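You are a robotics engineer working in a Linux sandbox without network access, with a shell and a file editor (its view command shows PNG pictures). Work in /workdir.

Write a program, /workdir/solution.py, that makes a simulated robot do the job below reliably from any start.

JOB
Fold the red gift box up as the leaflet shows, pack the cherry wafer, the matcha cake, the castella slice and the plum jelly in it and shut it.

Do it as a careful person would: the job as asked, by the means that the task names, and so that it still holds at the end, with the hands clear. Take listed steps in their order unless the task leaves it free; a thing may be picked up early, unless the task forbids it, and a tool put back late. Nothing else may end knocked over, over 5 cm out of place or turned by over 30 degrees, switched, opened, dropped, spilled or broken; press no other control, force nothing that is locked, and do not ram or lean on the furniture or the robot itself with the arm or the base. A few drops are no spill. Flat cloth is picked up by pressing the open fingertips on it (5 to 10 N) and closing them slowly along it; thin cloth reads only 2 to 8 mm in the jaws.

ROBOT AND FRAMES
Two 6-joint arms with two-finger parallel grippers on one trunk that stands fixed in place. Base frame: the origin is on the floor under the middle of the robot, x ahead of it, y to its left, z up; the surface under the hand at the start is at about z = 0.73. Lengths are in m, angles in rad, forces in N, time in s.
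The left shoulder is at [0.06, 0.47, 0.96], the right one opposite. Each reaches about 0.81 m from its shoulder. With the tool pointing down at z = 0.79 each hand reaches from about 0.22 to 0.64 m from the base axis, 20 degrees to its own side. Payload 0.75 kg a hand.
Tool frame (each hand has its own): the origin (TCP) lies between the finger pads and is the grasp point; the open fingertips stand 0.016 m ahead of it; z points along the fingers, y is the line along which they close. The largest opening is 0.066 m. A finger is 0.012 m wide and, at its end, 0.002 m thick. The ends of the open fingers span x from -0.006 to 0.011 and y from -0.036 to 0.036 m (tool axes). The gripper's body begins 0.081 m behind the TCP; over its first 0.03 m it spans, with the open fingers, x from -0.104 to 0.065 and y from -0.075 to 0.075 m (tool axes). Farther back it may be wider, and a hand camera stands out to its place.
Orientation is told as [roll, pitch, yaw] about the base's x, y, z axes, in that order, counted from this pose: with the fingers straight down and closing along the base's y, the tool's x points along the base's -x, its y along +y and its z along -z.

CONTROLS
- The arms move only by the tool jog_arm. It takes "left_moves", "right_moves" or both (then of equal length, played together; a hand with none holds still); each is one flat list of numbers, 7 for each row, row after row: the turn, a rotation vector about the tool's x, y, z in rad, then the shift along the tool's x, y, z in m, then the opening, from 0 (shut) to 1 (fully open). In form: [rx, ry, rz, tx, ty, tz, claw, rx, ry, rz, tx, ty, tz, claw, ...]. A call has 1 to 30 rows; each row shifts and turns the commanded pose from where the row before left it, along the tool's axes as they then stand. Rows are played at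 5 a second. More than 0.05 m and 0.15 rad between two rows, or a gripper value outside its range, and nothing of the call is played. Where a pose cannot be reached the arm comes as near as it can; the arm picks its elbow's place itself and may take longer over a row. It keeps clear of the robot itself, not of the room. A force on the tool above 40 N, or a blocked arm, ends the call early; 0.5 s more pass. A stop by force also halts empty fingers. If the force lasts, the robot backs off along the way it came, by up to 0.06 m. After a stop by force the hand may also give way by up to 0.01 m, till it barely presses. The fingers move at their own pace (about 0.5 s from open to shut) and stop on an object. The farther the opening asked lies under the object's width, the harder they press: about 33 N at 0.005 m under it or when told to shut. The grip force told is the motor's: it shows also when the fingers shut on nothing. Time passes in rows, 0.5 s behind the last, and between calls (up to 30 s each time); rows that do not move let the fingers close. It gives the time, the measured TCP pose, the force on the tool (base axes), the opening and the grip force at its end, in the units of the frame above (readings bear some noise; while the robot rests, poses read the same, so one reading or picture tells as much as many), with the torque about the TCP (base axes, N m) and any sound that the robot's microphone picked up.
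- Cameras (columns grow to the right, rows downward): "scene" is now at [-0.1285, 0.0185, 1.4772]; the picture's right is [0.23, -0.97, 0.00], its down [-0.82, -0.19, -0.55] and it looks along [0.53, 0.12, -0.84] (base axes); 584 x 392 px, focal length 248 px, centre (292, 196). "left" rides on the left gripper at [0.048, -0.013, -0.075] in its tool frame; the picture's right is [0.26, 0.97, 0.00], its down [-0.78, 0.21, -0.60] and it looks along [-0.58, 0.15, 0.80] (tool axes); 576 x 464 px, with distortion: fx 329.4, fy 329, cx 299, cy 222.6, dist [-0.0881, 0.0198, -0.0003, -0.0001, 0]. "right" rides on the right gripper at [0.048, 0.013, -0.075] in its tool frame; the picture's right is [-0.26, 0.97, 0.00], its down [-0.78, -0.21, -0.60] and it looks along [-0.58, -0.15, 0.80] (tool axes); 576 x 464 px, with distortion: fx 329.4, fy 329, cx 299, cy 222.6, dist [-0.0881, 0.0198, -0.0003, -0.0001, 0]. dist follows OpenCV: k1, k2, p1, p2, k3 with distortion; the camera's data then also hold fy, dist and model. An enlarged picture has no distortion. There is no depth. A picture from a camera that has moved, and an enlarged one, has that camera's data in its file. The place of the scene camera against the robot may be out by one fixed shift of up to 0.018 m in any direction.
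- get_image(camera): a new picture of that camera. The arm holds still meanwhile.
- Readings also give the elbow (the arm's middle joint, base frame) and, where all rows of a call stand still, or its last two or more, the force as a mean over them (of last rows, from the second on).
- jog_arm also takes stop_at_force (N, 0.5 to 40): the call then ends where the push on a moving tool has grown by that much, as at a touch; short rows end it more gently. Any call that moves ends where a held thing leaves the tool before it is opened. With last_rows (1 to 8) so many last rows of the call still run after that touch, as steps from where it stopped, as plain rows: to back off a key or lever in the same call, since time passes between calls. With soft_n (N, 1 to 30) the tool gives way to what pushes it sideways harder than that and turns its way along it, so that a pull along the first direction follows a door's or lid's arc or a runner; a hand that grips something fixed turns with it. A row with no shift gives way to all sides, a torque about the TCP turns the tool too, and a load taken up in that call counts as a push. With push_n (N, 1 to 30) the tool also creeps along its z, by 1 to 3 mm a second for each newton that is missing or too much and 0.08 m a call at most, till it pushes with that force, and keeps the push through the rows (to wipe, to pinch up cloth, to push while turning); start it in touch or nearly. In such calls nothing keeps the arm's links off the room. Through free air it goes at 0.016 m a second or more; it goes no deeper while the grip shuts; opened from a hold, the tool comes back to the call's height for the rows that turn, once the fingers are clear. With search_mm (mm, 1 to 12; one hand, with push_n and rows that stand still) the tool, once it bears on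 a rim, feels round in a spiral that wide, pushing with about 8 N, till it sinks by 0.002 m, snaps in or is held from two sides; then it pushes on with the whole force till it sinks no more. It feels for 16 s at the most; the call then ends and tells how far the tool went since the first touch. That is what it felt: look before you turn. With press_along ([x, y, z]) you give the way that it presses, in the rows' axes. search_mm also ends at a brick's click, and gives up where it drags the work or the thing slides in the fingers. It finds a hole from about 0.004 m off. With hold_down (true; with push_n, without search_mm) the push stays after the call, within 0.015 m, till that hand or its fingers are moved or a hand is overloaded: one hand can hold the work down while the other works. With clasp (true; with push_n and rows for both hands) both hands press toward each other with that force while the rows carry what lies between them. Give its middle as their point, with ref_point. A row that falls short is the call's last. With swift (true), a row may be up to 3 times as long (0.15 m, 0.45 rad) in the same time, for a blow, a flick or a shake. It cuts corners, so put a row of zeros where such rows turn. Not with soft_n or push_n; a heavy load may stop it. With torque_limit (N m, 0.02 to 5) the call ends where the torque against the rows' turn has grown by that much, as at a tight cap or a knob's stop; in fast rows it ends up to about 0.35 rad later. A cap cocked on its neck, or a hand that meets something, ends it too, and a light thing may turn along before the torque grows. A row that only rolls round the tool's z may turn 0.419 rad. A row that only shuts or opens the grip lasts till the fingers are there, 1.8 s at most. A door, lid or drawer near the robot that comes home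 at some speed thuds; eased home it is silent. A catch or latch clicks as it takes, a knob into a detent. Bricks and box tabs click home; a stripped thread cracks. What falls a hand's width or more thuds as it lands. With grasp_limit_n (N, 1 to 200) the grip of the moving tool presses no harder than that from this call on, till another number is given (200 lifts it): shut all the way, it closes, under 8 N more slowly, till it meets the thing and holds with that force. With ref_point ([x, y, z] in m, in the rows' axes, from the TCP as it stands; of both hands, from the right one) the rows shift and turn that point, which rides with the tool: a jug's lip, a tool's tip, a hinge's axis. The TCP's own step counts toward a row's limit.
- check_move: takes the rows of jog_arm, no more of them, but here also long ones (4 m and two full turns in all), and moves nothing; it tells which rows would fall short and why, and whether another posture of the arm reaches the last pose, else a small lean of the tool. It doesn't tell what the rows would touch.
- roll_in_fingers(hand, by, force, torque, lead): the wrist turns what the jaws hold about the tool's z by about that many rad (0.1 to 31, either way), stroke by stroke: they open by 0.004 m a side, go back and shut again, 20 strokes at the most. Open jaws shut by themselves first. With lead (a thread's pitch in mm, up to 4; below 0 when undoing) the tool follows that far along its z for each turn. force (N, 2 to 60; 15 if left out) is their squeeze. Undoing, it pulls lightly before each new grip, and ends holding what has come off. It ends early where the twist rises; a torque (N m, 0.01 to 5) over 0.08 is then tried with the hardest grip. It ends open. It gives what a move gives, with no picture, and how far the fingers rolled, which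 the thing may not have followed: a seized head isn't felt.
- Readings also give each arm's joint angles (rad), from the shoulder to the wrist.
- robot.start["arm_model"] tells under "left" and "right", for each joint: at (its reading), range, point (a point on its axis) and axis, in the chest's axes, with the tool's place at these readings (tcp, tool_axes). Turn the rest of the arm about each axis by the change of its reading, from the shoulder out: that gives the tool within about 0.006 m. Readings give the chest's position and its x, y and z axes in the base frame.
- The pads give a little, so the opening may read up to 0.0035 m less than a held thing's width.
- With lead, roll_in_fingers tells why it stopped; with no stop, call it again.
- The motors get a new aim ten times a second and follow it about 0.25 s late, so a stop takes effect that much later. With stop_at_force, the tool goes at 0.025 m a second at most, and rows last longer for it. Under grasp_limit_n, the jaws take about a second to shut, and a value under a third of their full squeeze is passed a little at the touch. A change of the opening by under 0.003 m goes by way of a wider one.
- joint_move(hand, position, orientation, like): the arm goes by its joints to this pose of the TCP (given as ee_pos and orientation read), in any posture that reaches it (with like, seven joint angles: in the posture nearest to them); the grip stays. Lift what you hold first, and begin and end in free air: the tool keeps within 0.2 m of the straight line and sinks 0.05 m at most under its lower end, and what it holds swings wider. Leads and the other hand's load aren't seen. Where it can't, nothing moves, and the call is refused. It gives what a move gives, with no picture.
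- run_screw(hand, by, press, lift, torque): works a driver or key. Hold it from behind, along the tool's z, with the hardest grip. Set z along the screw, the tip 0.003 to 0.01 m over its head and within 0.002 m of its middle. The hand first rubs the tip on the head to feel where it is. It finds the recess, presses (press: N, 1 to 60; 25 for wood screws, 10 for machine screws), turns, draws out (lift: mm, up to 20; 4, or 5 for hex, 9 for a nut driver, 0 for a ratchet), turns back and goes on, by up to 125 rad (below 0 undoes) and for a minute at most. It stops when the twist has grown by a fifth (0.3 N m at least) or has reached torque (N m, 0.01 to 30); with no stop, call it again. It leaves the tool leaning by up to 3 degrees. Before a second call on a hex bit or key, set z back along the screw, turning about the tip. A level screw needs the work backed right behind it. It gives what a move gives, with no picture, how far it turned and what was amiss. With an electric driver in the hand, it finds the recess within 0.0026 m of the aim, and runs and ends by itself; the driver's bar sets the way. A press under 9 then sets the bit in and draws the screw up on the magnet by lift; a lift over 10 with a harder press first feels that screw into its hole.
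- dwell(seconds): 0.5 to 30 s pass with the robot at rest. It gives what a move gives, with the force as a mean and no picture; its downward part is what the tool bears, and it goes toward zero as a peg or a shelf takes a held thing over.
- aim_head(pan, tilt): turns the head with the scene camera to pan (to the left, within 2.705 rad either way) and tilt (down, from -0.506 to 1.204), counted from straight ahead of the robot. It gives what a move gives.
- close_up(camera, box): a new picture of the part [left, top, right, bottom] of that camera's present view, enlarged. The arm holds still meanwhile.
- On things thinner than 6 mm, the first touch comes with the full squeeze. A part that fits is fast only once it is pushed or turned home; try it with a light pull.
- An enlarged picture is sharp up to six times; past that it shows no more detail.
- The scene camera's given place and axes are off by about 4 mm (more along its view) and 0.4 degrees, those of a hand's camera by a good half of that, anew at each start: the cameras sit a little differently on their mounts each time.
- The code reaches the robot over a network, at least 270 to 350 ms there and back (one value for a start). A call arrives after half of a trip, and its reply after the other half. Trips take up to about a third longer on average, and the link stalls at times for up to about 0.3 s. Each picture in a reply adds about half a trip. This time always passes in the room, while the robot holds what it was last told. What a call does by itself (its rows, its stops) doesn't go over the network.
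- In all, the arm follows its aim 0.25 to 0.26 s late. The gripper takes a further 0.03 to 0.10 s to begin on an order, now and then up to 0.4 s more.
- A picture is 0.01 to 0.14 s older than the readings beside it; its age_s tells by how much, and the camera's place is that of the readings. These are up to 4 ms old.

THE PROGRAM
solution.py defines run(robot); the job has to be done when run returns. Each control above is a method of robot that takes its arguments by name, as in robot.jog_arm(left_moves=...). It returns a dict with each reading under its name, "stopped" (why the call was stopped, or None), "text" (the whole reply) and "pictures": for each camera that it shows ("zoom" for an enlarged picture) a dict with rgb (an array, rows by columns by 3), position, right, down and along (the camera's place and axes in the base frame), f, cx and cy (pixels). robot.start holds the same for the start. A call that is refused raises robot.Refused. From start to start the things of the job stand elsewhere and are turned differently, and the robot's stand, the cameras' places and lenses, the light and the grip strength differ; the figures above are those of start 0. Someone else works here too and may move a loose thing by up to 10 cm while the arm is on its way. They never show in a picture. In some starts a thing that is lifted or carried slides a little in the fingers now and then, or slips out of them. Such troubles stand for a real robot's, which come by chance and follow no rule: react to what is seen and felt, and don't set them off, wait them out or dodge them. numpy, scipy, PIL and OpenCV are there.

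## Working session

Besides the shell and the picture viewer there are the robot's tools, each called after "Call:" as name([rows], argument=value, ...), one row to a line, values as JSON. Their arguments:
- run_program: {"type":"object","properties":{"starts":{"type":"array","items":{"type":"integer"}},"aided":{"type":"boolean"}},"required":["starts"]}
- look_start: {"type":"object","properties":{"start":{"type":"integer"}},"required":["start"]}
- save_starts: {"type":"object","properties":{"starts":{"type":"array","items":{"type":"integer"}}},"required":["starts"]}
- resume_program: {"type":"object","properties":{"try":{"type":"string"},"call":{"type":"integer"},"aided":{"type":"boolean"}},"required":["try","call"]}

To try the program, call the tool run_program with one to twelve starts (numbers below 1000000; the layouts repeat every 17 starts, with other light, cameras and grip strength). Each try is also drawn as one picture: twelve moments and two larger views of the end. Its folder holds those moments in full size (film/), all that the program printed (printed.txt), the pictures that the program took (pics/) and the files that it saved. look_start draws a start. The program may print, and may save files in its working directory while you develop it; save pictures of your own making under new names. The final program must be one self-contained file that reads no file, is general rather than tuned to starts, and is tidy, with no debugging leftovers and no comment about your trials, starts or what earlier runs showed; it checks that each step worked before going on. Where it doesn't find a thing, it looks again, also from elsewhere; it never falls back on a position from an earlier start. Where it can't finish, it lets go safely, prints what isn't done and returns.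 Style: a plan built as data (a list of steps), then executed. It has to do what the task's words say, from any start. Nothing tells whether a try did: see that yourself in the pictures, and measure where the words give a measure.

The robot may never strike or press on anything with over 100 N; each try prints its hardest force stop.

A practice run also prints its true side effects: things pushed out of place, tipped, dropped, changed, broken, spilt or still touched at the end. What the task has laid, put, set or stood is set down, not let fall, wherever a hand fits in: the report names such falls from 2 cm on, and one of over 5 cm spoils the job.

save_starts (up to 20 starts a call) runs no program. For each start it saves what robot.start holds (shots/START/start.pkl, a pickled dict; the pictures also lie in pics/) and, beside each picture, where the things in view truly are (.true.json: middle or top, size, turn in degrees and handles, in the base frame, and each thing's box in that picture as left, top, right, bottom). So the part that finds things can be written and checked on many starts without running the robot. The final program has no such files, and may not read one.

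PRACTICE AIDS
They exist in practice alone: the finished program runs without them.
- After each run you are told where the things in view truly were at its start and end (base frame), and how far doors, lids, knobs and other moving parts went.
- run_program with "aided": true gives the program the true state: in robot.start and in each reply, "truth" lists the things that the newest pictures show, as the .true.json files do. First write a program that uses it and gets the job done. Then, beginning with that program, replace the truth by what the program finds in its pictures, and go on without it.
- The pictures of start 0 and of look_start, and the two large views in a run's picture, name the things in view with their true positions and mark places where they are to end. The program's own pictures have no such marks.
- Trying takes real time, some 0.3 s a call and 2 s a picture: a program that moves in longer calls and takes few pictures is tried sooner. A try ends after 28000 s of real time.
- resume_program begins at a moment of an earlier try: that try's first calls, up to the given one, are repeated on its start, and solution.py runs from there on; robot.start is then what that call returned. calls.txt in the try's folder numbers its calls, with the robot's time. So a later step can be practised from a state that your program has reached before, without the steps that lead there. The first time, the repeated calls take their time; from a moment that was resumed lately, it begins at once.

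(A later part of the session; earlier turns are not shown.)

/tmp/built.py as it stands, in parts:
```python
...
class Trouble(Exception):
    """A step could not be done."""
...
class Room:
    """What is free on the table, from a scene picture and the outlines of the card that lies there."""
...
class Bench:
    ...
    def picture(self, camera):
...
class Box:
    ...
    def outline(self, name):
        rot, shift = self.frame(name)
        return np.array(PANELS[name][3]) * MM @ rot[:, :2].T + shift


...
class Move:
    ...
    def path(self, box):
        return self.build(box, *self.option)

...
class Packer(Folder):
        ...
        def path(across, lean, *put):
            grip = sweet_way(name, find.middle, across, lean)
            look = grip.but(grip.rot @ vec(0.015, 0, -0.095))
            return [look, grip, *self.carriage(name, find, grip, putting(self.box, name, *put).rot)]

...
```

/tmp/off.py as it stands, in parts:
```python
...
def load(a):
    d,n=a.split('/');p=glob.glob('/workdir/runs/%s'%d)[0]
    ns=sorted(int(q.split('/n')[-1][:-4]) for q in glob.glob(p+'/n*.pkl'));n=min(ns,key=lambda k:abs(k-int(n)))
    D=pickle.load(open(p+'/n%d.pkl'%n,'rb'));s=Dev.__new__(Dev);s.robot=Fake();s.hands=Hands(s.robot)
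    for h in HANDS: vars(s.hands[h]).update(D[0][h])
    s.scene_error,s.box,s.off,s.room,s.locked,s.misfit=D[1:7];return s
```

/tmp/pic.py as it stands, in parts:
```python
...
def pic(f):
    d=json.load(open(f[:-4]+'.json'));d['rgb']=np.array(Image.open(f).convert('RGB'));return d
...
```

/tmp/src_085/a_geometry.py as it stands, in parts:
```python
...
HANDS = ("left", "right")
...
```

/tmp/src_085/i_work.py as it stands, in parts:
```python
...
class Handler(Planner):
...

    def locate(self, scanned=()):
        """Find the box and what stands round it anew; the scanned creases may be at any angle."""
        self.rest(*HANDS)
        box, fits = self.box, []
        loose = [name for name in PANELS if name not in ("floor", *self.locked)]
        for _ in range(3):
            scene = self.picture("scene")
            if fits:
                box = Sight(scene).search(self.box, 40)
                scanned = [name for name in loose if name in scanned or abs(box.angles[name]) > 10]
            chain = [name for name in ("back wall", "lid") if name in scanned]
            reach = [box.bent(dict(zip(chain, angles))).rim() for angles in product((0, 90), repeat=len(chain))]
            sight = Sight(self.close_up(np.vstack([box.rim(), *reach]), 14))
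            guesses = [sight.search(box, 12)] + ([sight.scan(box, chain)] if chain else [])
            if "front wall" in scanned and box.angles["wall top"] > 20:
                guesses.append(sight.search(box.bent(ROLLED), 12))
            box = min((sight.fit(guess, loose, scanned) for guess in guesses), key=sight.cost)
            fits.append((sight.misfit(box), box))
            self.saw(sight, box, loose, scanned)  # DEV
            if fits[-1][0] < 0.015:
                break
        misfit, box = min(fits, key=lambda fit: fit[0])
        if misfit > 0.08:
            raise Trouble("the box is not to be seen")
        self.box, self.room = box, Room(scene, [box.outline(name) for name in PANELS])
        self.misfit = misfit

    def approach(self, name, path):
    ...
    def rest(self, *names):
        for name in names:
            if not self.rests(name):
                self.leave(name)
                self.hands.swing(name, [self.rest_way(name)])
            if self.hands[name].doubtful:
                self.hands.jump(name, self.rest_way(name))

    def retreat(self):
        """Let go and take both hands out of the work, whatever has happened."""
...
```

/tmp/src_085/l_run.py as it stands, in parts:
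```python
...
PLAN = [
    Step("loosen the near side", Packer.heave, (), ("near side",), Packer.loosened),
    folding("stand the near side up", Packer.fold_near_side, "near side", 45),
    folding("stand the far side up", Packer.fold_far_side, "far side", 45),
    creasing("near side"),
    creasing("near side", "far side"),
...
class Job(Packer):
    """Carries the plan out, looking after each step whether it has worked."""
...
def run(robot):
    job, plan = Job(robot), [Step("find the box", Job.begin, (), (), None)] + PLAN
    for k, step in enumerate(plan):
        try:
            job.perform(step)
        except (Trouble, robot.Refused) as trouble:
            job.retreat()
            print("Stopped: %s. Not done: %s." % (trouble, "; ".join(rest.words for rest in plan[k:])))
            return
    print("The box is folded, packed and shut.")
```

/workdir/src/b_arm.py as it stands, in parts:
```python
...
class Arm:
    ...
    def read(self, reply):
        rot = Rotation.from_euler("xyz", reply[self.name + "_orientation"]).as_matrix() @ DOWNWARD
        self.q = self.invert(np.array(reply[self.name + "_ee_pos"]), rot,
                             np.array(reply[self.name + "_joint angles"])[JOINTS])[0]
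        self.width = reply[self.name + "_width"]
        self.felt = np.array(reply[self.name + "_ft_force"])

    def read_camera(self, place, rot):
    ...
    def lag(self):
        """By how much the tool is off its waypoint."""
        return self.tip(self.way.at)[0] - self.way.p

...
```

View /workdir/pics/leaf.png

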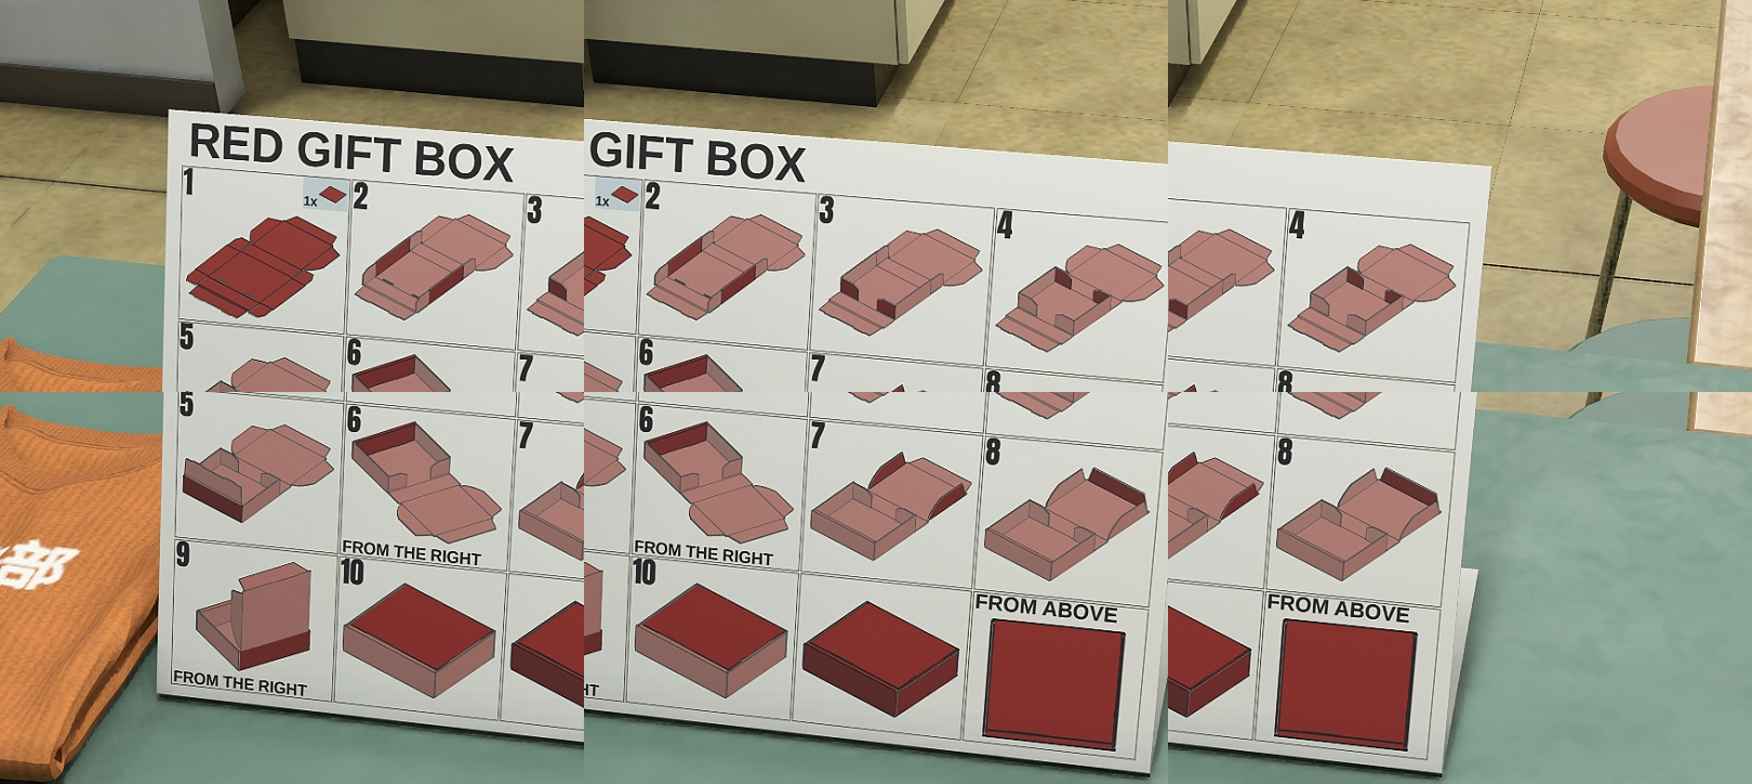

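View /workdir/runs/085_start109/film.png

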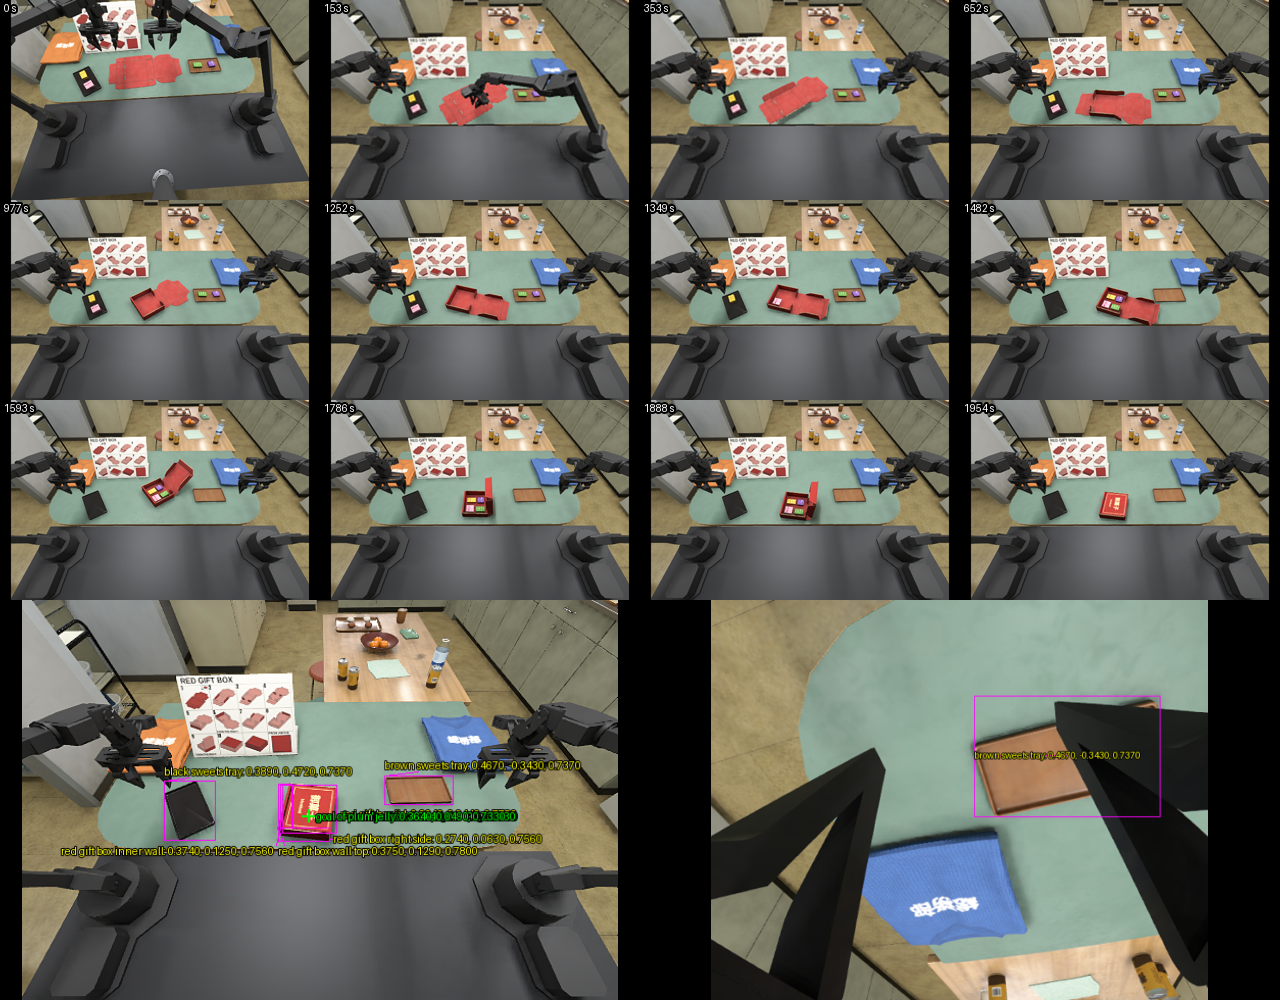

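```bash
cd /workdir/src; cat > /tmp/e86b.py <<'EOF'
import sys;sys.path.insert(0,'/tmp');from sub import sub
sub('b_arm.py','''        self.felt = np.array(reply[self.name + "_ft_force"])
''','')
sub('i_work.py','''    def locate(self, scanned=()):
        """Find the box and what stands round it anew; the scanned creases may be at any angle."""
        self.rest(*HANDS)
        box, fits = self.box, []
''','''    def match_box(self, scanned):
        """The best of a few fits of the box to new pictures: its misfit, the box and the whole scene's picture."""
        box, fits = self.box, []
''')
sub('i_work.py','''            fits.append((sight.misfit(box), box))''','''            fits.append((sight.misfit(box), box, scene))''')
sub('i_work.py','''        misfit, box = min(fits, key=lambda fit: fit[0])
        if misfit > 0.08:
            raise Trouble("the box is not to be seen")
        self.box, self.room = box, Room(scene, [box.outline(name) for name in PANELS])
        self.misfit = misfit
''','''        return min(fits, key=lambda fit: fit[0])

    def locate(self, scanned=()):
        """Find the box and what stands round it anew; the scanned creases may be at any angle."""
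        self.rest(*HANDS)
        for pan, tilt in GAZES[1:] + GAZES[:1]:
            misfit, box, scene = self.match_box(scanned)
            if misfit < 0.08:
                self.box, self.misfit = box, misfit
                self.room = Room(scene, [box.outline(name) for name in PANELS])
                return
            self.robot.aim_head(pan=pan, tilt=tilt)
        raise Trouble("the box is not to be seen")
''')
sub('l_run.py','''        except (Trouble, robot.Refused) as trouble:
            job.retreat()''','''        except Exception as trouble:        # whatever has gone wrong, the hands are to end empty and clear
            job.retreat()''')
EOF
python3 /tmp/e86b.py; cd /workdir; python3 build.py; python3 /tmp/lint.py solution.py | grep -v "unused local"; sed -n 1,22p solution.py; grep -n "def locate" -B22 -A14 solution.py; cat > /tmp/t7.py <<'EOF'
# smoke test of the built file against recorded pictures
import sys,pickle,glob,json,importlib.util;sys.path.insert(0,'/tmp')
from pic import load,pic
import numpy as np
spec=importlib.util.spec_from_file_location('sol','/workdir/solution.py');S=importlib.util.module_from_spec(spec);spec.loader.exec_module(S)
s=load('085_start106/588');P=sorted(glob.glob('/workdir/runs/085_start106/pics/*.png'));print(P[-3:])
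sc=[p for p in P if 'scene' in p][-1];zo=[p for p in P if 'zoom' in p][-1]
class R:
    Refused=KeyError;start=s.robot.start
    def get_image(s,camera): return dict(text='',pictures={'scene':pic(sc)})
    def close_up(s,**k): return dict(text='',pictures={'zoom':pic(zo)})
j=S.Job(R());j.scene_error=s.scene_error;j.box=S.Box(s.box.side,s.box.place,s.box.angles);j.locked=s.locked;j.rest=lambda *a:None
j.locate(('back wall','lid','flap'));print(j.misfit,j.box.place,j.box.angles,S.PLAN[-1].test(j))
print(j.hands['left'].lag())
EOF
cd /tmp; python3 t7.py
```

```text
2449 lines; long: []
dups []
unused tops []
unused methods []
stored never read []
unknown attrs set()
[(1985, 'print("The tabs were not heard to click.")'), (2436, 'print("Could not yet %s: %s." % (step.words, trouble))'), (2447, 'print("Stopped: %s. Not done: %s." % (trouble, "; ".join(rest.words for rest in plan[k:])))'), (2449, 'print("The box is folded, packed and shut.")')]
blank runs [] 0
"""Folds the red gift box as its leaflet shows, packs the four sweets and shuts the lid.

The flat blank serves to calibrate both arms and all cameras. Then the steps of PLAN are carried out in turn; after each
one the box's drawing is fitted to a picture, and a step that has not worked is done again."""

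import re
from collections import namedtuple
from itertools import product

import cv2
import numpy as np
from scipy.ndimage import map_coordinates
from scipy.spatial.distance import cdist
from scipy.spatial.transform import Rotation

MM = 0.001
TABLE = 0.730                       # height of the table top
CARD = 3 * MM                       # thickness of the card
UP = np.array([0.0, 0.0, 1.0])
HANDS = ("left", "right")
OTHER = dict(zip(HANDS, HANDS[::-1]))
SIDE = {"left": 1, "right": -1}
1574-
1575-    def match_box(self, scanned):
1576-        """The best of a few fits of the box to new pictures: its misfit, the box and the whole scene's picture."""
1577-        box, fits = self.box, []
1578-        loose = [name for name in PANELS if name not in ("floor", *self.locked)]
1579-        for _ in range(3):
1580-            scene = self.picture("scene")
1581-            if fits:
1582-                box = Sight(scene).search(self.box, 40)
1583-                scanned = [name for name in loose if name in scanned or abs(box.angles[name]) > 10]
1584-            chain = [name for name in ("back wall", "lid") if name in scanned]
1585-            reach = [box.bent(dict(zip(chain, angles))).rim() for angles in product((0, 90), repeat=len(chain))]
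1586-            sight = Sight(self.close_up(np.vstack([box.rim(), *reach]), 14))
1587-            guesses = [sight.search(box, 12)] + ([sight.scan(box, chain)] if chain else [])
1588-            if "front wall" in scanned and box.angles["wall top"] > 20:
1589-                guesses.append(sight.search(box.bent(ROLLED), 12))
1590-            box = min((sight.fit(guess, loose, scanned) for guess in guesses), key=sight.cost)
1591-            fits.append((sight.misfit(box), box, scene))
1592-            if fits[-1][0] < 0.015:
1593-                break
1594-        return min(fits, key=lambda fit: fit[0])
1595-
1596:    def locate(self, scanned=()):
1597-        """Find the box and what stands round it anew; the scanned creases may be at any angle."""
1598-        self.rest(*HANDS)
1599-        for pan, tilt in GAZES[1:] + GAZES[:1]:
1600-            misfit, box, scene = self.match_box(scanned)
1601-            if misfit < 0.08:
1602-                self.box, self.misfit = box, misfit
1603-                self.room = Room(scene, [box.outline(name) for name in PANELS])
1604-                return
1605-            self.robot.aim_head(pan=pan, tilt=tilt)
1606-        raise Trouble("the box is not to be seen")
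1607-
1608-    def approach(self, name, path):
1609-        """Swing a hand to above the start of a path; the first hand to come checks that the box is still there."""
1610-        first, check = path[0], all(map(self.rests, HANDS))
['/workdir/runs/085_start106/pics/611_zoom.png', '/workdir/runs/085_start106/pics/632_scene.png', '/workdir/runs/085_start106/pics/633_zoom.png']
0.0 [0.38   0.0902 0.0329] {'floor': 0.0, 'front wall': 90.0, 'wall top': 89.0, 'inner wall': 91.0, 'back wall': np.float64(86.35422055619843), 'lid': np.float64(97.08949370275687), 'flap': np.float64(88.97360062803128), 'near side': np.float64(88.70628901986672), 'near front ear': 90.0, 'near back ear': np.float64(92.643757753742), 'near wing': np.float64(95.32041559485963), 'far side': np.float64(90.82450100232671), 'far front ear': 90.0, 'far back ear': np.float64(90.91778586344022), 'far wing': np.float64(97.75404650279538)} True
[0. 0. 0.]
```

Call:
run_program(starts=[119,120,121,123,125,126,127,128,130,132,133,134])

```text
start 119: the program ran to its end; ended at 1746 s after 689 calls; force stops 0; side effects: none; picture: runs/086_start119/film.png
truly, at the start (base frame, m): red gift box middle [0.409, -0.128, 0.731], turned 7.0 degrees; cherry wafer middle [0.332, 0.405, 0.743], turned -75.0 degrees; red gift box inside top [0.409, -0.127, 0.733], turned 7.0 degrees; matcha cake middle [0.465, -0.408, 0.743], turned 78.0 degrees; castella slice middle [0.43, 0.426, 0.743], turned -80.0 degrees; plum jelly middle [0.366, -0.395, 0.743], turned 87.0 degrees; red gift box front wall middle [0.421, -0.233, 0.731], turned to -0.0 degrees (shut 90.0, open 0.0); red gift box left side middle [0.294, -0.142, 0.731], turned to 0.0 degrees (shut 90.0, open 0.0); red gift box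 left front ear middle [0.306, -0.248, 0.731], turned to -0.0 degrees (shut 90.0, open 0.0); red gift box wall top middle [0.424, -0.261, 0.731], turned to -0.0 degrees (shut 90.0, open 0.0); red gift box inner wall middle [0.427, -0.287, 0.731], turned to -0.0 degrees (shut 90.0, open 0.0); red gift box back wall middle [0.397, -0.023, 0.731], turned to -0.0 degrees (shut 90.0, open 0.0); red gift box right side middle [0.524, -0.115, 0.731], turned to 0.0 degrees (shut 90.0, open 0.0); red gift box left back ear middle [0.282, -0.037, 0.731], turned to 0.0 degrees (shut 90.0, open 0.0); red gift box right front ear middle [0.536, -0.222, 0.731], turned to -0.0 degrees (shut 90.0, open 0.0); red gift box left lid wing middle [0.28, 0.068, 0.731], turned to 0.0 degrees (shut 90.0, open 0.0)
truly, at the end (base frame, m): red gift box middle [0.391, 0.006, 0.731], turned -17.0 degrees; cherry wafer middle [0.37, 0.044, 0.742], turned -17.0 degrees; matcha cake middle [0.348, -0.015, 0.742], turned -17.0 degrees; castella slice middle [0.437, 0.024, 0.742], turned -17.0 degrees; black sweets tray middle [0.381, 0.415, 0.737], turned -78.0 degrees; brown sweets tray middle [0.415, -0.401, 0.737], turned 82.0 degrees; red gift box left back ear middle [0.353, 0.1, 0.756], turned to 89.4 degrees (shut 90.0, open 0.0); red gift box wall top middle [0.368, -0.069, 0.78], turned to 82.8 degrees (shut 90.0, open 0.0); red gift box back wall middle [0.416, 0.084, 0.756], turned to 87.5 degrees (shut 90.0, open 0.0); red gift box front wall middle [0.367, -0.073, 0.756], turned to 89.4 degrees (shut 90.0, open 0.0); red gift box inner wall middle [0.369, -0.066, 0.757], turned to 96.3 degrees (shut 90.0, open 0.0); red gift box lid flap middle [0.371, -0.061, 0.753], turned to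 84.7 degrees (shut 90.0, open 0.0); red gift box left lid wing middle [0.312, 0.035, 0.758], turned to 95.8 degrees (shut 90.0, open 0.0)
truly, parts that move: red gift box front wall turns from 90 (shut) to 0 (open) degrees: -0 at the start, -1.1 to 90.5 on the way, 89.4 at the end; red gift box left side turns from 90 (shut) to 0 (open) degrees: 0 at the start, -0.1 to 155.2 on the way, 89.7 at the end; red gift box left front ear turns from 90 (shut) to 0 (open) degrees: -0 at the start, -60.4 to 144.5 on the way, 89.6 at the end; red gift box wall top turns from 90 (shut) to 0 (open) degrees: -0 at the start, -0.2 to 98.3 on the way, 82.8 at the end; red gift box inner wall turns from 90 (shut) to 0 (open) degrees: -0 at the start, -0.2 to 109.5 on the way, 96.3 at the end; red gift box back wall turns from 90 (shut) to 0 (open) degrees: -0 at the start, -9.2 to 90.7 on the way, 87.5 at the end; red gift box right side turns from 90 (shut) to 0 (open) degrees: 0 at the start, -0.2 to 157.7 on the way, 90.2 at the end; red gift box left back ear turns from 90 (shut) to 0 (open) degrees: 0 at the start, -60.4 to 155.8 on the way, 89.4 at the end
Could not yet loosen the near side: the pictures don't show it done.
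Could not yet loosen the near side: the pictures don't show it done.
Could not yet pack the cherry wafer: a move ended early (stopped in row 16 (left hand): the held thing left the tool; the commanded pose is now the measured one).
The box is folded, packed and shut.

start 120: the program ran to its end; ended at 1669 s after 631 calls; force stops 0; side effects: none; picture: runs/086_start120/film.png
truly, at the start (base frame, m): red gift box middle [0.452, -0.024, 0.731], turned 13.0 degrees; cherry wafer middle [0.396, 0.444, 0.743], turned -32.0 degrees; red gift box inside top [0.452, -0.023, 0.733], turned 13.0 degrees; matcha cake middle [0.349, -0.32, 0.743], turned 177.0 degrees; castella slice middle [0.454, 0.525, 0.743], turned -37.0 degrees; plum jelly middle [0.351, -0.42, 0.743], turned -174.0 degrees; red gift box left side middle [0.34, -0.05, 0.731], turned to 0.0 degrees (shut 90.0, open 0.0); red gift box left front ear middle [0.363, -0.155, 0.731], turned to -0.0 degrees (shut 90.0, open 0.0); red gift box lid flap middle [0.386, 0.27, 0.731], turned to 0.0 degrees (shut 90.0, open 0.0); red gift box front wall middle [0.476, -0.128, 0.731], turned to -0.0 degrees (shut 90.0, open 0.0); red gift box right lid wing middle [0.509, 0.203, 0.731], turned to 0.0 degrees (shut 90.0, open 0.0); red gift box lid middle [0.407, 0.177, 0.731], turned to 0.0 degrees (shut 90.0, open 0.0); red gift box wall top middle [0.482, -0.154, 0.731], turned to -0.0 degrees (shut 90.0, open 0.0); red gift box left back ear middle [0.317, 0.053, 0.731], turned to 0.0 degrees (shut 90.0, open 0.0); red gift box inner wall middle [0.488, -0.181, 0.731], turned to 0.0 degrees (shut 90.0, open 0.0); red gift box back wall middle [0.429, 0.079, 0.731], turned to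 -0.0 degrees (shut 90.0, open 0.0)
truly, at the end (base frame, m): red gift box middle [0.396, 0.056, 0.731], turned -16.0 degrees; cherry wafer middle [0.373, 0.098, 0.742], turned -18.0 degrees; red gift box inside top [0.396, 0.057, 0.733], turned -16.0 degrees; matcha cake middle [0.353, 0.036, 0.742], turned 164.0 degrees; castella slice middle [0.438, 0.076, 0.742], turned -16.0 degrees; brown sweets tray middle [0.35, -0.373, 0.737], turned -179.0 degrees; black sweets tray middle [0.425, 0.485, 0.737], turned -35.0 degrees; red gift box left back ear middle [0.356, 0.149, 0.756], turned to 89.4 degrees (shut 90.0, open 0.0); red gift box back wall middle [0.419, 0.135, 0.756], turned to 87.5 degrees (shut 90.0, open 0.0); red gift box left lid wing middle [0.316, 0.084, 0.758], turned to 96.3 degrees (shut 90.0, open 0.0); red gift box left side middle [0.308, 0.082, 0.756], turned to 89.7 degrees (shut 90.0, open 0.0); red gift box right back ear middle [0.48, 0.113, 0.756], turned to 89.4 degrees (shut 90.0, open 0.0); red gift box lid middle [0.398, 0.062, 0.776], turned to 94.9 degrees (shut 90.0, open 0.0)
truly, parts that move: red gift box left side turns from 90 (shut) to 0 (open) degrees: 0 at the start, -0.2 to 150.8 on the way, 89.7 at the end; red gift box left front ear turns from 90 (shut) to 0 (open) degrees: -0 at the start, -44.9 to 145.9 on the way, 89.6 at the end; red gift box lid flap turns from 90 (shut) to 0 (open) degrees: 0 at the start, 0 to 100.8 on the way, 84.7 at the end; red gift box front wall turns from 90 (shut) to 0 (open) degrees: -0 at the start, -0.4 to 90.5 on the way, 89.4 at the end; red gift box right lid wing turns from 90 (shut) to 0 (open) degrees: 0 at the start, 0 to 161.4 on the way, 95.9 at the end; red gift box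 lid turns from 90 (shut) to 0 (open) degrees: 0 at the start, -1.8 to 94.9 on the way, 94.9 at the end; red gift box wall top turns from 90 (shut) to 0 (open) degrees: -0 at the start, -0.6 to 97.6 on the way, 93.5 at the end; red gift box left back ear turns from 90 (shut) to 0 (open) degrees: 0 at the start, -44.9 to 157.2 on the way, 89.4 at the end
Could not yet loosen the near side: the pictures don't show it done.
Could not yet crease the far wing: a move ended early (right hand out of reach, approached as far as the arm can).
The box is folded, packed and shut.

start 121: the program ran to its end; ended at 1593 s after 617 calls; force stops 0; side effects: none; picture: runs/086_start121/film.png
truly, at the start (base frame, m): red gift box middle [0.453, 0.073, 0.731], turned 12.0 degrees; cherry wafer middle [0.369, 0.541, 0.743], turned -73.0 degrees; red gift box inside top [0.453, 0.075, 0.733], turned 12.0 degrees; matcha cake middle [0.522, -0.266, 0.743], turned 92.0 degrees; castella slice middle [0.465, 0.565, 0.743], turned -78.0 degrees; plum jelly middle [0.422, -0.277, 0.743], turned 101.0 degrees; red gift box left front ear middle [0.362, -0.055, 0.731], turned to -0.0 degrees (shut 90.0, open 0.0); red gift box left side middle [0.34, 0.05, 0.731], turned to 0.0 degrees (shut 90.0, open 0.0); red gift box lid flap middle [0.392, 0.369, 0.731], turned to 0.0 degrees (shut 90.0, open 0.0); red gift box lid middle [0.412, 0.275, 0.731], turned to 0.0 degrees (shut 90.0, open 0.0); red gift box front wall middle [0.475, -0.031, 0.731], turned to -0.0 degrees (shut 90.0, open 0.0); red gift box wall top middle [0.48, -0.057, 0.731], turned to -0.0 degrees (shut 90.0, open 0.0); red gift box inner wall middle [0.486, -0.084, 0.731], turned to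 0.0 degrees (shut 90.0, open 0.0); red gift box left lid wing middle [0.308, 0.257, 0.731], turned to 0.0 degrees (shut 90.0, open 0.0); red gift box left back ear middle [0.319, 0.153, 0.731], turned to 0.0 degrees (shut 90.0, open 0.0); red gift box right lid wing middle [0.514, 0.299, 0.731], turned to 0.0 degrees (shut 90.0, open 0.0)
truly, at the end (base frame, m): red gift box middle [0.387, -0.002, 0.731], turned -16.0 degrees; cherry wafer middle [0.364, 0.042, 0.742], turned -105.0 degrees; matcha cake middle [0.347, -0.016, 0.742], turned -14.0 degrees; castella slice middle [0.431, 0.02, 0.742], turned -16.0 degrees; black sweets tray middle [0.417, 0.553, 0.737], turned -76.0 degrees; brown sweets tray middle [0.472, -0.272, 0.737], turned 96.0 degrees; red gift box wall top middle [0.365, -0.078, 0.779], turned to 93.5 degrees (shut 90.0, open 0.0); red gift box front wall middle [0.364, -0.081, 0.756], turned to 89.4 degrees (shut 90.0, open 0.0); red gift box inner wall middle [0.366, -0.074, 0.755], turned to 85.6 degrees (shut 90.0, open 0.0); red gift box lid flap middle [0.367, -0.07, 0.753], turned to 84.8 degrees (shut 90.0, open 0.0); red gift box left front ear middle [0.305, -0.06, 0.756], turned to 89.6 degrees (shut 90.0, open 0.0); red gift box back wall middle [0.41, 0.077, 0.756], turned to 87.6 degrees (shut 90.0, open 0.0)
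truly, parts that move: red gift box left front ear turns from 90 (shut) to 0 (open) degrees: -0 at the start, -65.8 to 146.7 on the way, 89.6 at the end; red gift box left side turns from 90 (shut) to 0 (open) degrees: 0 at the start, -0.2 to 156.9 on the way, 89.7 at the end; red gift box lid flap turns from 90 (shut) to 0 (open) degrees: 0 at the start, 0 to 123.1 on the way, 84.8 at the end; red gift box lid turns from 90 (shut) to 0 (open) degrees: 0 at the start, -1.8 to 94.9 on the way, 94.9 at the end; red gift box front wall turns from 90 (shut) to 0 (open) degrees: -0 at the start, -0.5 to 90.6 on the way, 89.4 at the end; red gift box wall top turns from 90 (shut) to 0 (open) degrees: -0 at the start, -0.2 to 97.9 on the way, 93.5 at the end; red gift box inner wall turns from 90 (shut) to 0 (open) degrees: 0 at the start, 0 to 103.6 on the way, 85.6 at the end; red gift box left lid wing turns from 90 (shut) to 0 (open) degrees: 0 at the start, 0 to 165.3 on the way, 96.5 at the end
Could not yet loosen the near side: a move ended early (right hand out of reach, approached as far as the arm can).
Could not yet loosen the near side: the pictures don't show it done.
The box is folded, packed and shut.

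start 123: the program ran to its end; ended at 1634 s after 637 calls; force stops 0; side effects: none; picture: runs/086_start123/film.png
truly, at the start (base frame, m): red gift box middle [0.496, 0.012, 0.731], turned -10.0 degrees; cherry wafer middle [0.578, 0.45, 0.743], turned 77.0 degrees; red gift box inside top [0.496, 0.014, 0.733], turned -10.0 degrees; matcha cake middle [0.46, -0.378, 0.743], turned 28.0 degrees; castella slice middle [0.481, 0.478, 0.743], turned 72.0 degrees; plum jelly middle [0.407, -0.293, 0.743], turned 37.0 degrees; red gift box left front ear middle [0.363, -0.074, 0.731], turned to -0.0 degrees (shut 90.0, open 0.0); red gift box left lid wing middle [0.428, 0.237, 0.731], turned to 0.0 degrees (shut 90.0, open 0.0); red gift box left back ear middle [0.4, 0.136, 0.731], turned to 0.0 degrees (shut 90.0, open 0.0); red gift box left side middle [0.382, 0.032, 0.731], turned to 0.0 degrees (shut 90.0, open 0.0); red gift box lid middle [0.531, 0.215, 0.731], turned to 0.0 degrees (shut 90.0, open 0.0); red gift box back wall middle [0.514, 0.116, 0.731], turned to -0.0 degrees (shut 90.0, open 0.0); red gift box wall top middle [0.473, -0.119, 0.731], turned to -0.0 degrees (shut 90.0, open 0.0); red gift box front wall middle [0.477, -0.092, 0.731], turned to -0.0 degrees (shut 90.0, open 0.0); red gift box inner wall middle [0.468, -0.146, 0.731], turned to 0.0 degrees (shut 90.0, open 0.0); red gift box lid flap middle [0.548, 0.31, 0.731], turned to 0.0 degrees (shut 90.0, open 0.0)
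truly, at the end (base frame, m): red gift box middle [0.379, 0.069, 0.731], turned 2.0 degrees; cherry wafer middle [0.341, 0.102, 0.742], turned 94.0 degrees; matcha cake middle [0.343, 0.039, 0.742], turned 4.0 degrees; castella slice middle [0.412, 0.104, 0.742], turned -177.0 degrees; brown sweets tray middle [0.433, -0.337, 0.737], turned 33.0 degrees; black sweets tray middle [0.529, 0.464, 0.737], turned 74.0 degrees; red gift box back wall middle [0.376, 0.152, 0.756], turned to 87.6 degrees (shut 90.0, open 0.0); red gift box right back ear middle [0.441, 0.15, 0.756], turned to 89.4 degrees (shut 90.0, open 0.0); red gift box lid middle [0.379, 0.076, 0.776], turned to 94.9 degrees (shut 90.0, open 0.0); red gift box left lid wing middle [0.294, 0.071, 0.758], turned to 95.7 degrees (shut 90.0, open 0.0); red gift box left side middle [0.288, 0.066, 0.756], turned to 90.7 degrees (shut 90.0, open 0.0); red gift box right lid wing middle [0.464, 0.078, 0.758], turned to 97.2 degrees (shut 90.0, open 0.0); red gift box right side middle [0.471, 0.073, 0.756], turned to 89.7 degrees (shut 90.0, open 0.0)
truly, parts that move: red gift box left front ear turns from 90 (shut) to 0 (open) degrees: -0 at the start, -65.5 to 147.2 on the way, 89.6 at the end; red gift box left lid wing turns from 90 (shut) to 0 (open) degrees: 0 at the start, 0 to 164.4 on the way, 95.7 at the end; red gift box left back ear turns from 90 (shut) to 0 (open) degrees: 0 at the start, -63.4 to 158.5 on the way, 89.5 at the end; red gift box left side turns from 90 (shut) to 0 (open) degrees: 0 at the start, -0.4 to 156.8 on the way, 90.7 at the end; red gift box lid turns from 90 (shut) to 0 (open) degrees: 0 at the start, -0.6 to 94.9 on the way, 94.9 at the end; red gift box back wall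 turns from 90 (shut) to 0 (open) degrees: -0 at the start, -2.1 to 90.7 on the way, 87.6 at the end; red gift box wall top turns from 90 (shut) to 0 (open) degrees: -0 at the start, -0.1 to 98.3 on the way, 92.6 at the end; red gift box front wall turns from 90 (shut) to 0 (open) degrees: -0 at the start, -2.4 to 90.6 on the way, 89.4 at the end
Could not yet roll the inner wall over: a move ended early (left hand out of reach, approached as far as the arm can).
Could not yet pack the castella slice: a move ended early (stopped in row 9 (left hand): the held thing left the tool; the commanded pose is now the measured one).
The box is folded, packed and shut.

start 125: the program ran to its end; ended at 1823 s after 695 calls; force stops 0; side effects: none; picture: runs/086_start125/film.png
truly, at the start (base frame, m): red gift box middle [0.454, -0.016, 0.731], turned 5.0 degrees; cherry wafer middle [0.376, 0.439, 0.743], turned -66.0 degrees; red gift box inside top [0.454, -0.014, 0.733], turned 5.0 degrees; matcha cake middle [0.369, -0.412, 0.743], turned 13.0 degrees; castella slice middle [0.469, 0.476, 0.743], turned -71.0 degrees; plum jelly middle [0.341, -0.316, 0.743], turned 22.0 degrees; red gift box left front ear middle [0.349, -0.134, 0.731], turned to -0.0 degrees (shut 90.0, open 0.0); red gift box left back ear middle [0.329, 0.078, 0.731], turned to 0.0 degrees (shut 90.0, open 0.0); red gift box left lid wing middle [0.329, 0.183, 0.731], turned to 0.0 degrees (shut 90.0, open 0.0); red gift box left side middle [0.339, -0.027, 0.731], turned to 0.0 degrees (shut 90.0, open 0.0); red gift box back wall middle [0.444, 0.09, 0.731], turned to -0.0 degrees (shut 90.0, open 0.0); red gift box lid middle [0.434, 0.19, 0.731], turned to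 0.0 degrees (shut 90.0, open 0.0); red gift box front wall middle [0.464, -0.121, 0.731], turned to -0.0 degrees (shut 90.0, open 0.0); red gift box wall top middle [0.466, -0.148, 0.731], turned to -0.0 degrees (shut 90.0, open 0.0); red gift box inner wall middle [0.469, -0.175, 0.731], turned to 0.0 degrees (shut 90.0, open 0.0); red gift box lid flap middle [0.425, 0.285, 0.731], turned to 0.0 degrees (shut 90.0, open 0.0)
truly, at the end (base frame, m): red gift box middle [0.374, -0.026, 0.731], turned -17.0 degrees; cherry wafer middle [0.351, 0.017, 0.742], turned -105.0 degrees; matcha cake middle [0.332, -0.043, 0.742], turned -16.0 degrees; castella slice middle [0.418, -0.005, 0.742], turned -17.0 degrees; brown sweets tray middle [0.355, -0.364, 0.737], turned 17.0 degrees; black sweets tray middle [0.423, 0.458, 0.737], turned -69.0 degrees; red gift box wall top middle [0.351, -0.102, 0.779], turned to 92.9 degrees (shut 90.0, open 0.0); red gift box front wall middle [0.35, -0.105, 0.756], turned to 89.4 degrees (shut 90.0, open 0.0); red gift box inner wall middle [0.352, -0.098, 0.756], turned to 86.2 degrees (shut 90.0, open 0.0); red gift box lid flap middle [0.354, -0.094, 0.753], turned to 84.8 degrees (shut 90.0, open 0.0); red gift box left back ear middle [0.334, 0.067, 0.756], turned to 89.4 degrees (shut 90.0, open 0.0); red gift box back wall middle [0.398, 0.053, 0.756], turned to 87.6 degrees (shut 90.0, open 0.0)
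truly, parts that move: red gift box left front ear turns from 90 (shut) to 0 (open) degrees: -0 at the start, -67.6 to 145.3 on the way, 89.6 at the end; red gift box left back ear turns from 90 (shut) to 0 (open) degrees: 0 at the start, -67.3 to 156.5 on the way, 89.4 at the end; red gift box left lid wing turns from 90 (shut) to 0 (open) degrees: 0 at the start, 0 to 166.1 on the way, 98.2 at the end; red gift box left side turns from 90 (shut) to 0 (open) degrees: 0 at the start, -0.2 to 157.4 on the way, 89.7 at the end; red gift box back wall turns from 90 (shut) to 0 (open) degrees: -0 at the start, -6.4 to 90.7 on the way, 87.6 at the end; red gift box lid turns from 90 (shut) to 0 (open) degrees: 0 at the start, -1.9 to 94.9 on the way, 94.9 at the end; red gift box front wall turns from 90 (shut) to 0 (open) degrees: -0 at the start, -0.3 to 90.5 on the way, 89.4 at the end; red gift box wall top turns from 90 (shut) to 0 (open) degrees: -0 at the start, -0.3 to 98.3 on the way, 92.9 at the end
Could not yet loosen the near side: the pictures don't show it done.
Could not yet loosen the near side: a move ended early (right hand out of reach, approached as far as the arm can).
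Could not yet roll the inner wall over: the pictures don't show it done.
Could not yet pack the castella slice: a move ended early (stopped in row 8 (left hand): the held thing left the tool; the commanded pose is now the measured one).
The box is folded, packed and shut.

start 126: the program ran to its end; ended at 1650 s after 644 calls; force stops 0; side effects: none; picture: runs/086_start126/film.png
truly, at the start (base frame, m): red gift box middle [0.454, 0.147, 0.731], turned -176.0 degrees; cherry wafer middle [0.346, 0.446, 0.743], turned -55.0 degrees; red gift box inside top [0.454, 0.145, 0.733], turned -176.0 degrees; matcha cake middle [0.466, -0.293, 0.743], turned 177.0 degrees; castella slice middle [0.431, 0.498, 0.743], turned -60.0 degrees; plum jelly middle [0.468, -0.393, 0.743], turned -174.0 degrees; red gift box inner wall middle [0.443, 0.307, 0.731], turned to -0.0 degrees (shut 90.0, open 0.0); red gift box right front ear middle [0.331, 0.246, 0.731], turned to -0.0 degrees (shut 90.0, open 0.0); red gift box wall top middle [0.445, 0.28, 0.731], turned to -0.0 degrees (shut 90.0, open 0.0); red gift box front wall middle [0.447, 0.253, 0.731], turned to -0.0 degrees (shut 90.0, open 0.0); black sweets tray middle [0.389, 0.472, 0.737], turned -58.0 degrees; red gift box right lid wing middle [0.363, -0.069, 0.731], turned to 0.0 degrees (shut 90.0, open 0.0); red gift box right side middle [0.338, 0.139, 0.731], turned to 0.0 degrees (shut 90.0, open 0.0); red gift box right back ear middle [0.346, 0.034, 0.731], turned to 0.0 degrees (shut 90.0, open 0.0); red gift box left front ear middle [0.562, 0.262, 0.731], turned to -0.0 degrees (shut 90.0, open 0.0); red gift box lid middle [0.468, -0.059, 0.731], turned to 0.0 degrees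 (shut 90.0, open 0.0)
truly, at the end (base frame, m): red gift box middle [0.38, 0.025, 0.731], turned -179.0 degrees; cherry wafer middle [0.343, 0.059, 0.742], turned -1.0 degrees; matcha cake middle [0.344, -0.009, 0.742], turned -177.0 degrees; castella slice middle [0.413, 0.053, 0.742], turned 0.0 degrees; black sweets tray middle [0.389, 0.472, 0.737], turned -58.0 degrees; brown sweets tray middle [0.467, -0.343, 0.737], turned -179.0 degrees; red gift box wall top middle [0.379, 0.103, 0.779], turned to 91.8 degrees (shut 90.0, open 0.0); red gift box front wall middle [0.379, 0.107, 0.756], turned to 89.4 degrees (shut 90.0, open 0.0); red gift box inner wall middle [0.379, 0.099, 0.756], turned to 87.3 degrees (shut 90.0, open 0.0); red gift box lid flap middle [0.379, 0.095, 0.753], turned to 84.8 degrees (shut 90.0, open 0.0); red gift box back wall middle [0.38, -0.058, 0.756], turned to 87.6 degrees (shut 90.0, open 0.0); folded orange t-shirt middle [0.47, -0.411, 0.559], turned -89.0 degrees
truly, parts that move: red gift box inner wall turns from 90 (shut) to 0 (open) degrees: -0 at the start, -0 to 103.7 on the way, 87.3 at the end; red gift box right front ear turns from 90 (shut) to 0 (open) degrees: -0 at the start, -54 to 147.1 on the way, 89.6 at the end; red gift box wall top turns from 90 (shut) to 0 (open) degrees: -0 at the start, -0.8 to 98.1 on the way, 91.8 at the end; red gift box front wall turns from 90 (shut) to 0 (open) degrees: -0 at the start, -0.3 to 90.5 on the way, 89.4 at the end; red gift box right lid wing turns from 90 (shut) to 0 (open) degrees: 0 at the start, 0 to 164 on the way, 96.4 at the end; red gift box right side turns from 90 (shut) to 0 (open) degrees: 0 at the start, -0.1 to 153.5 on the way, 90 at the end;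 red gift box right back ear turns from 90 (shut) to 0 (open) degrees: 0 at the start, -53.9 to 157.8 on the way, 89.4 at the end; red gift box left front ear turns from 90 (shut) to 0 (open) degrees: -0 at the start, -30.1 to 146.5 on the way, 89.6 at the end
Could not yet crease the far side: the pictures don't show it done.
The box is folded, packed and shut.

start 127: the program ran to its end; ended at 1713 s after 665 calls; force stops 0; side effects: none; picture: runs/086_start127/film.png
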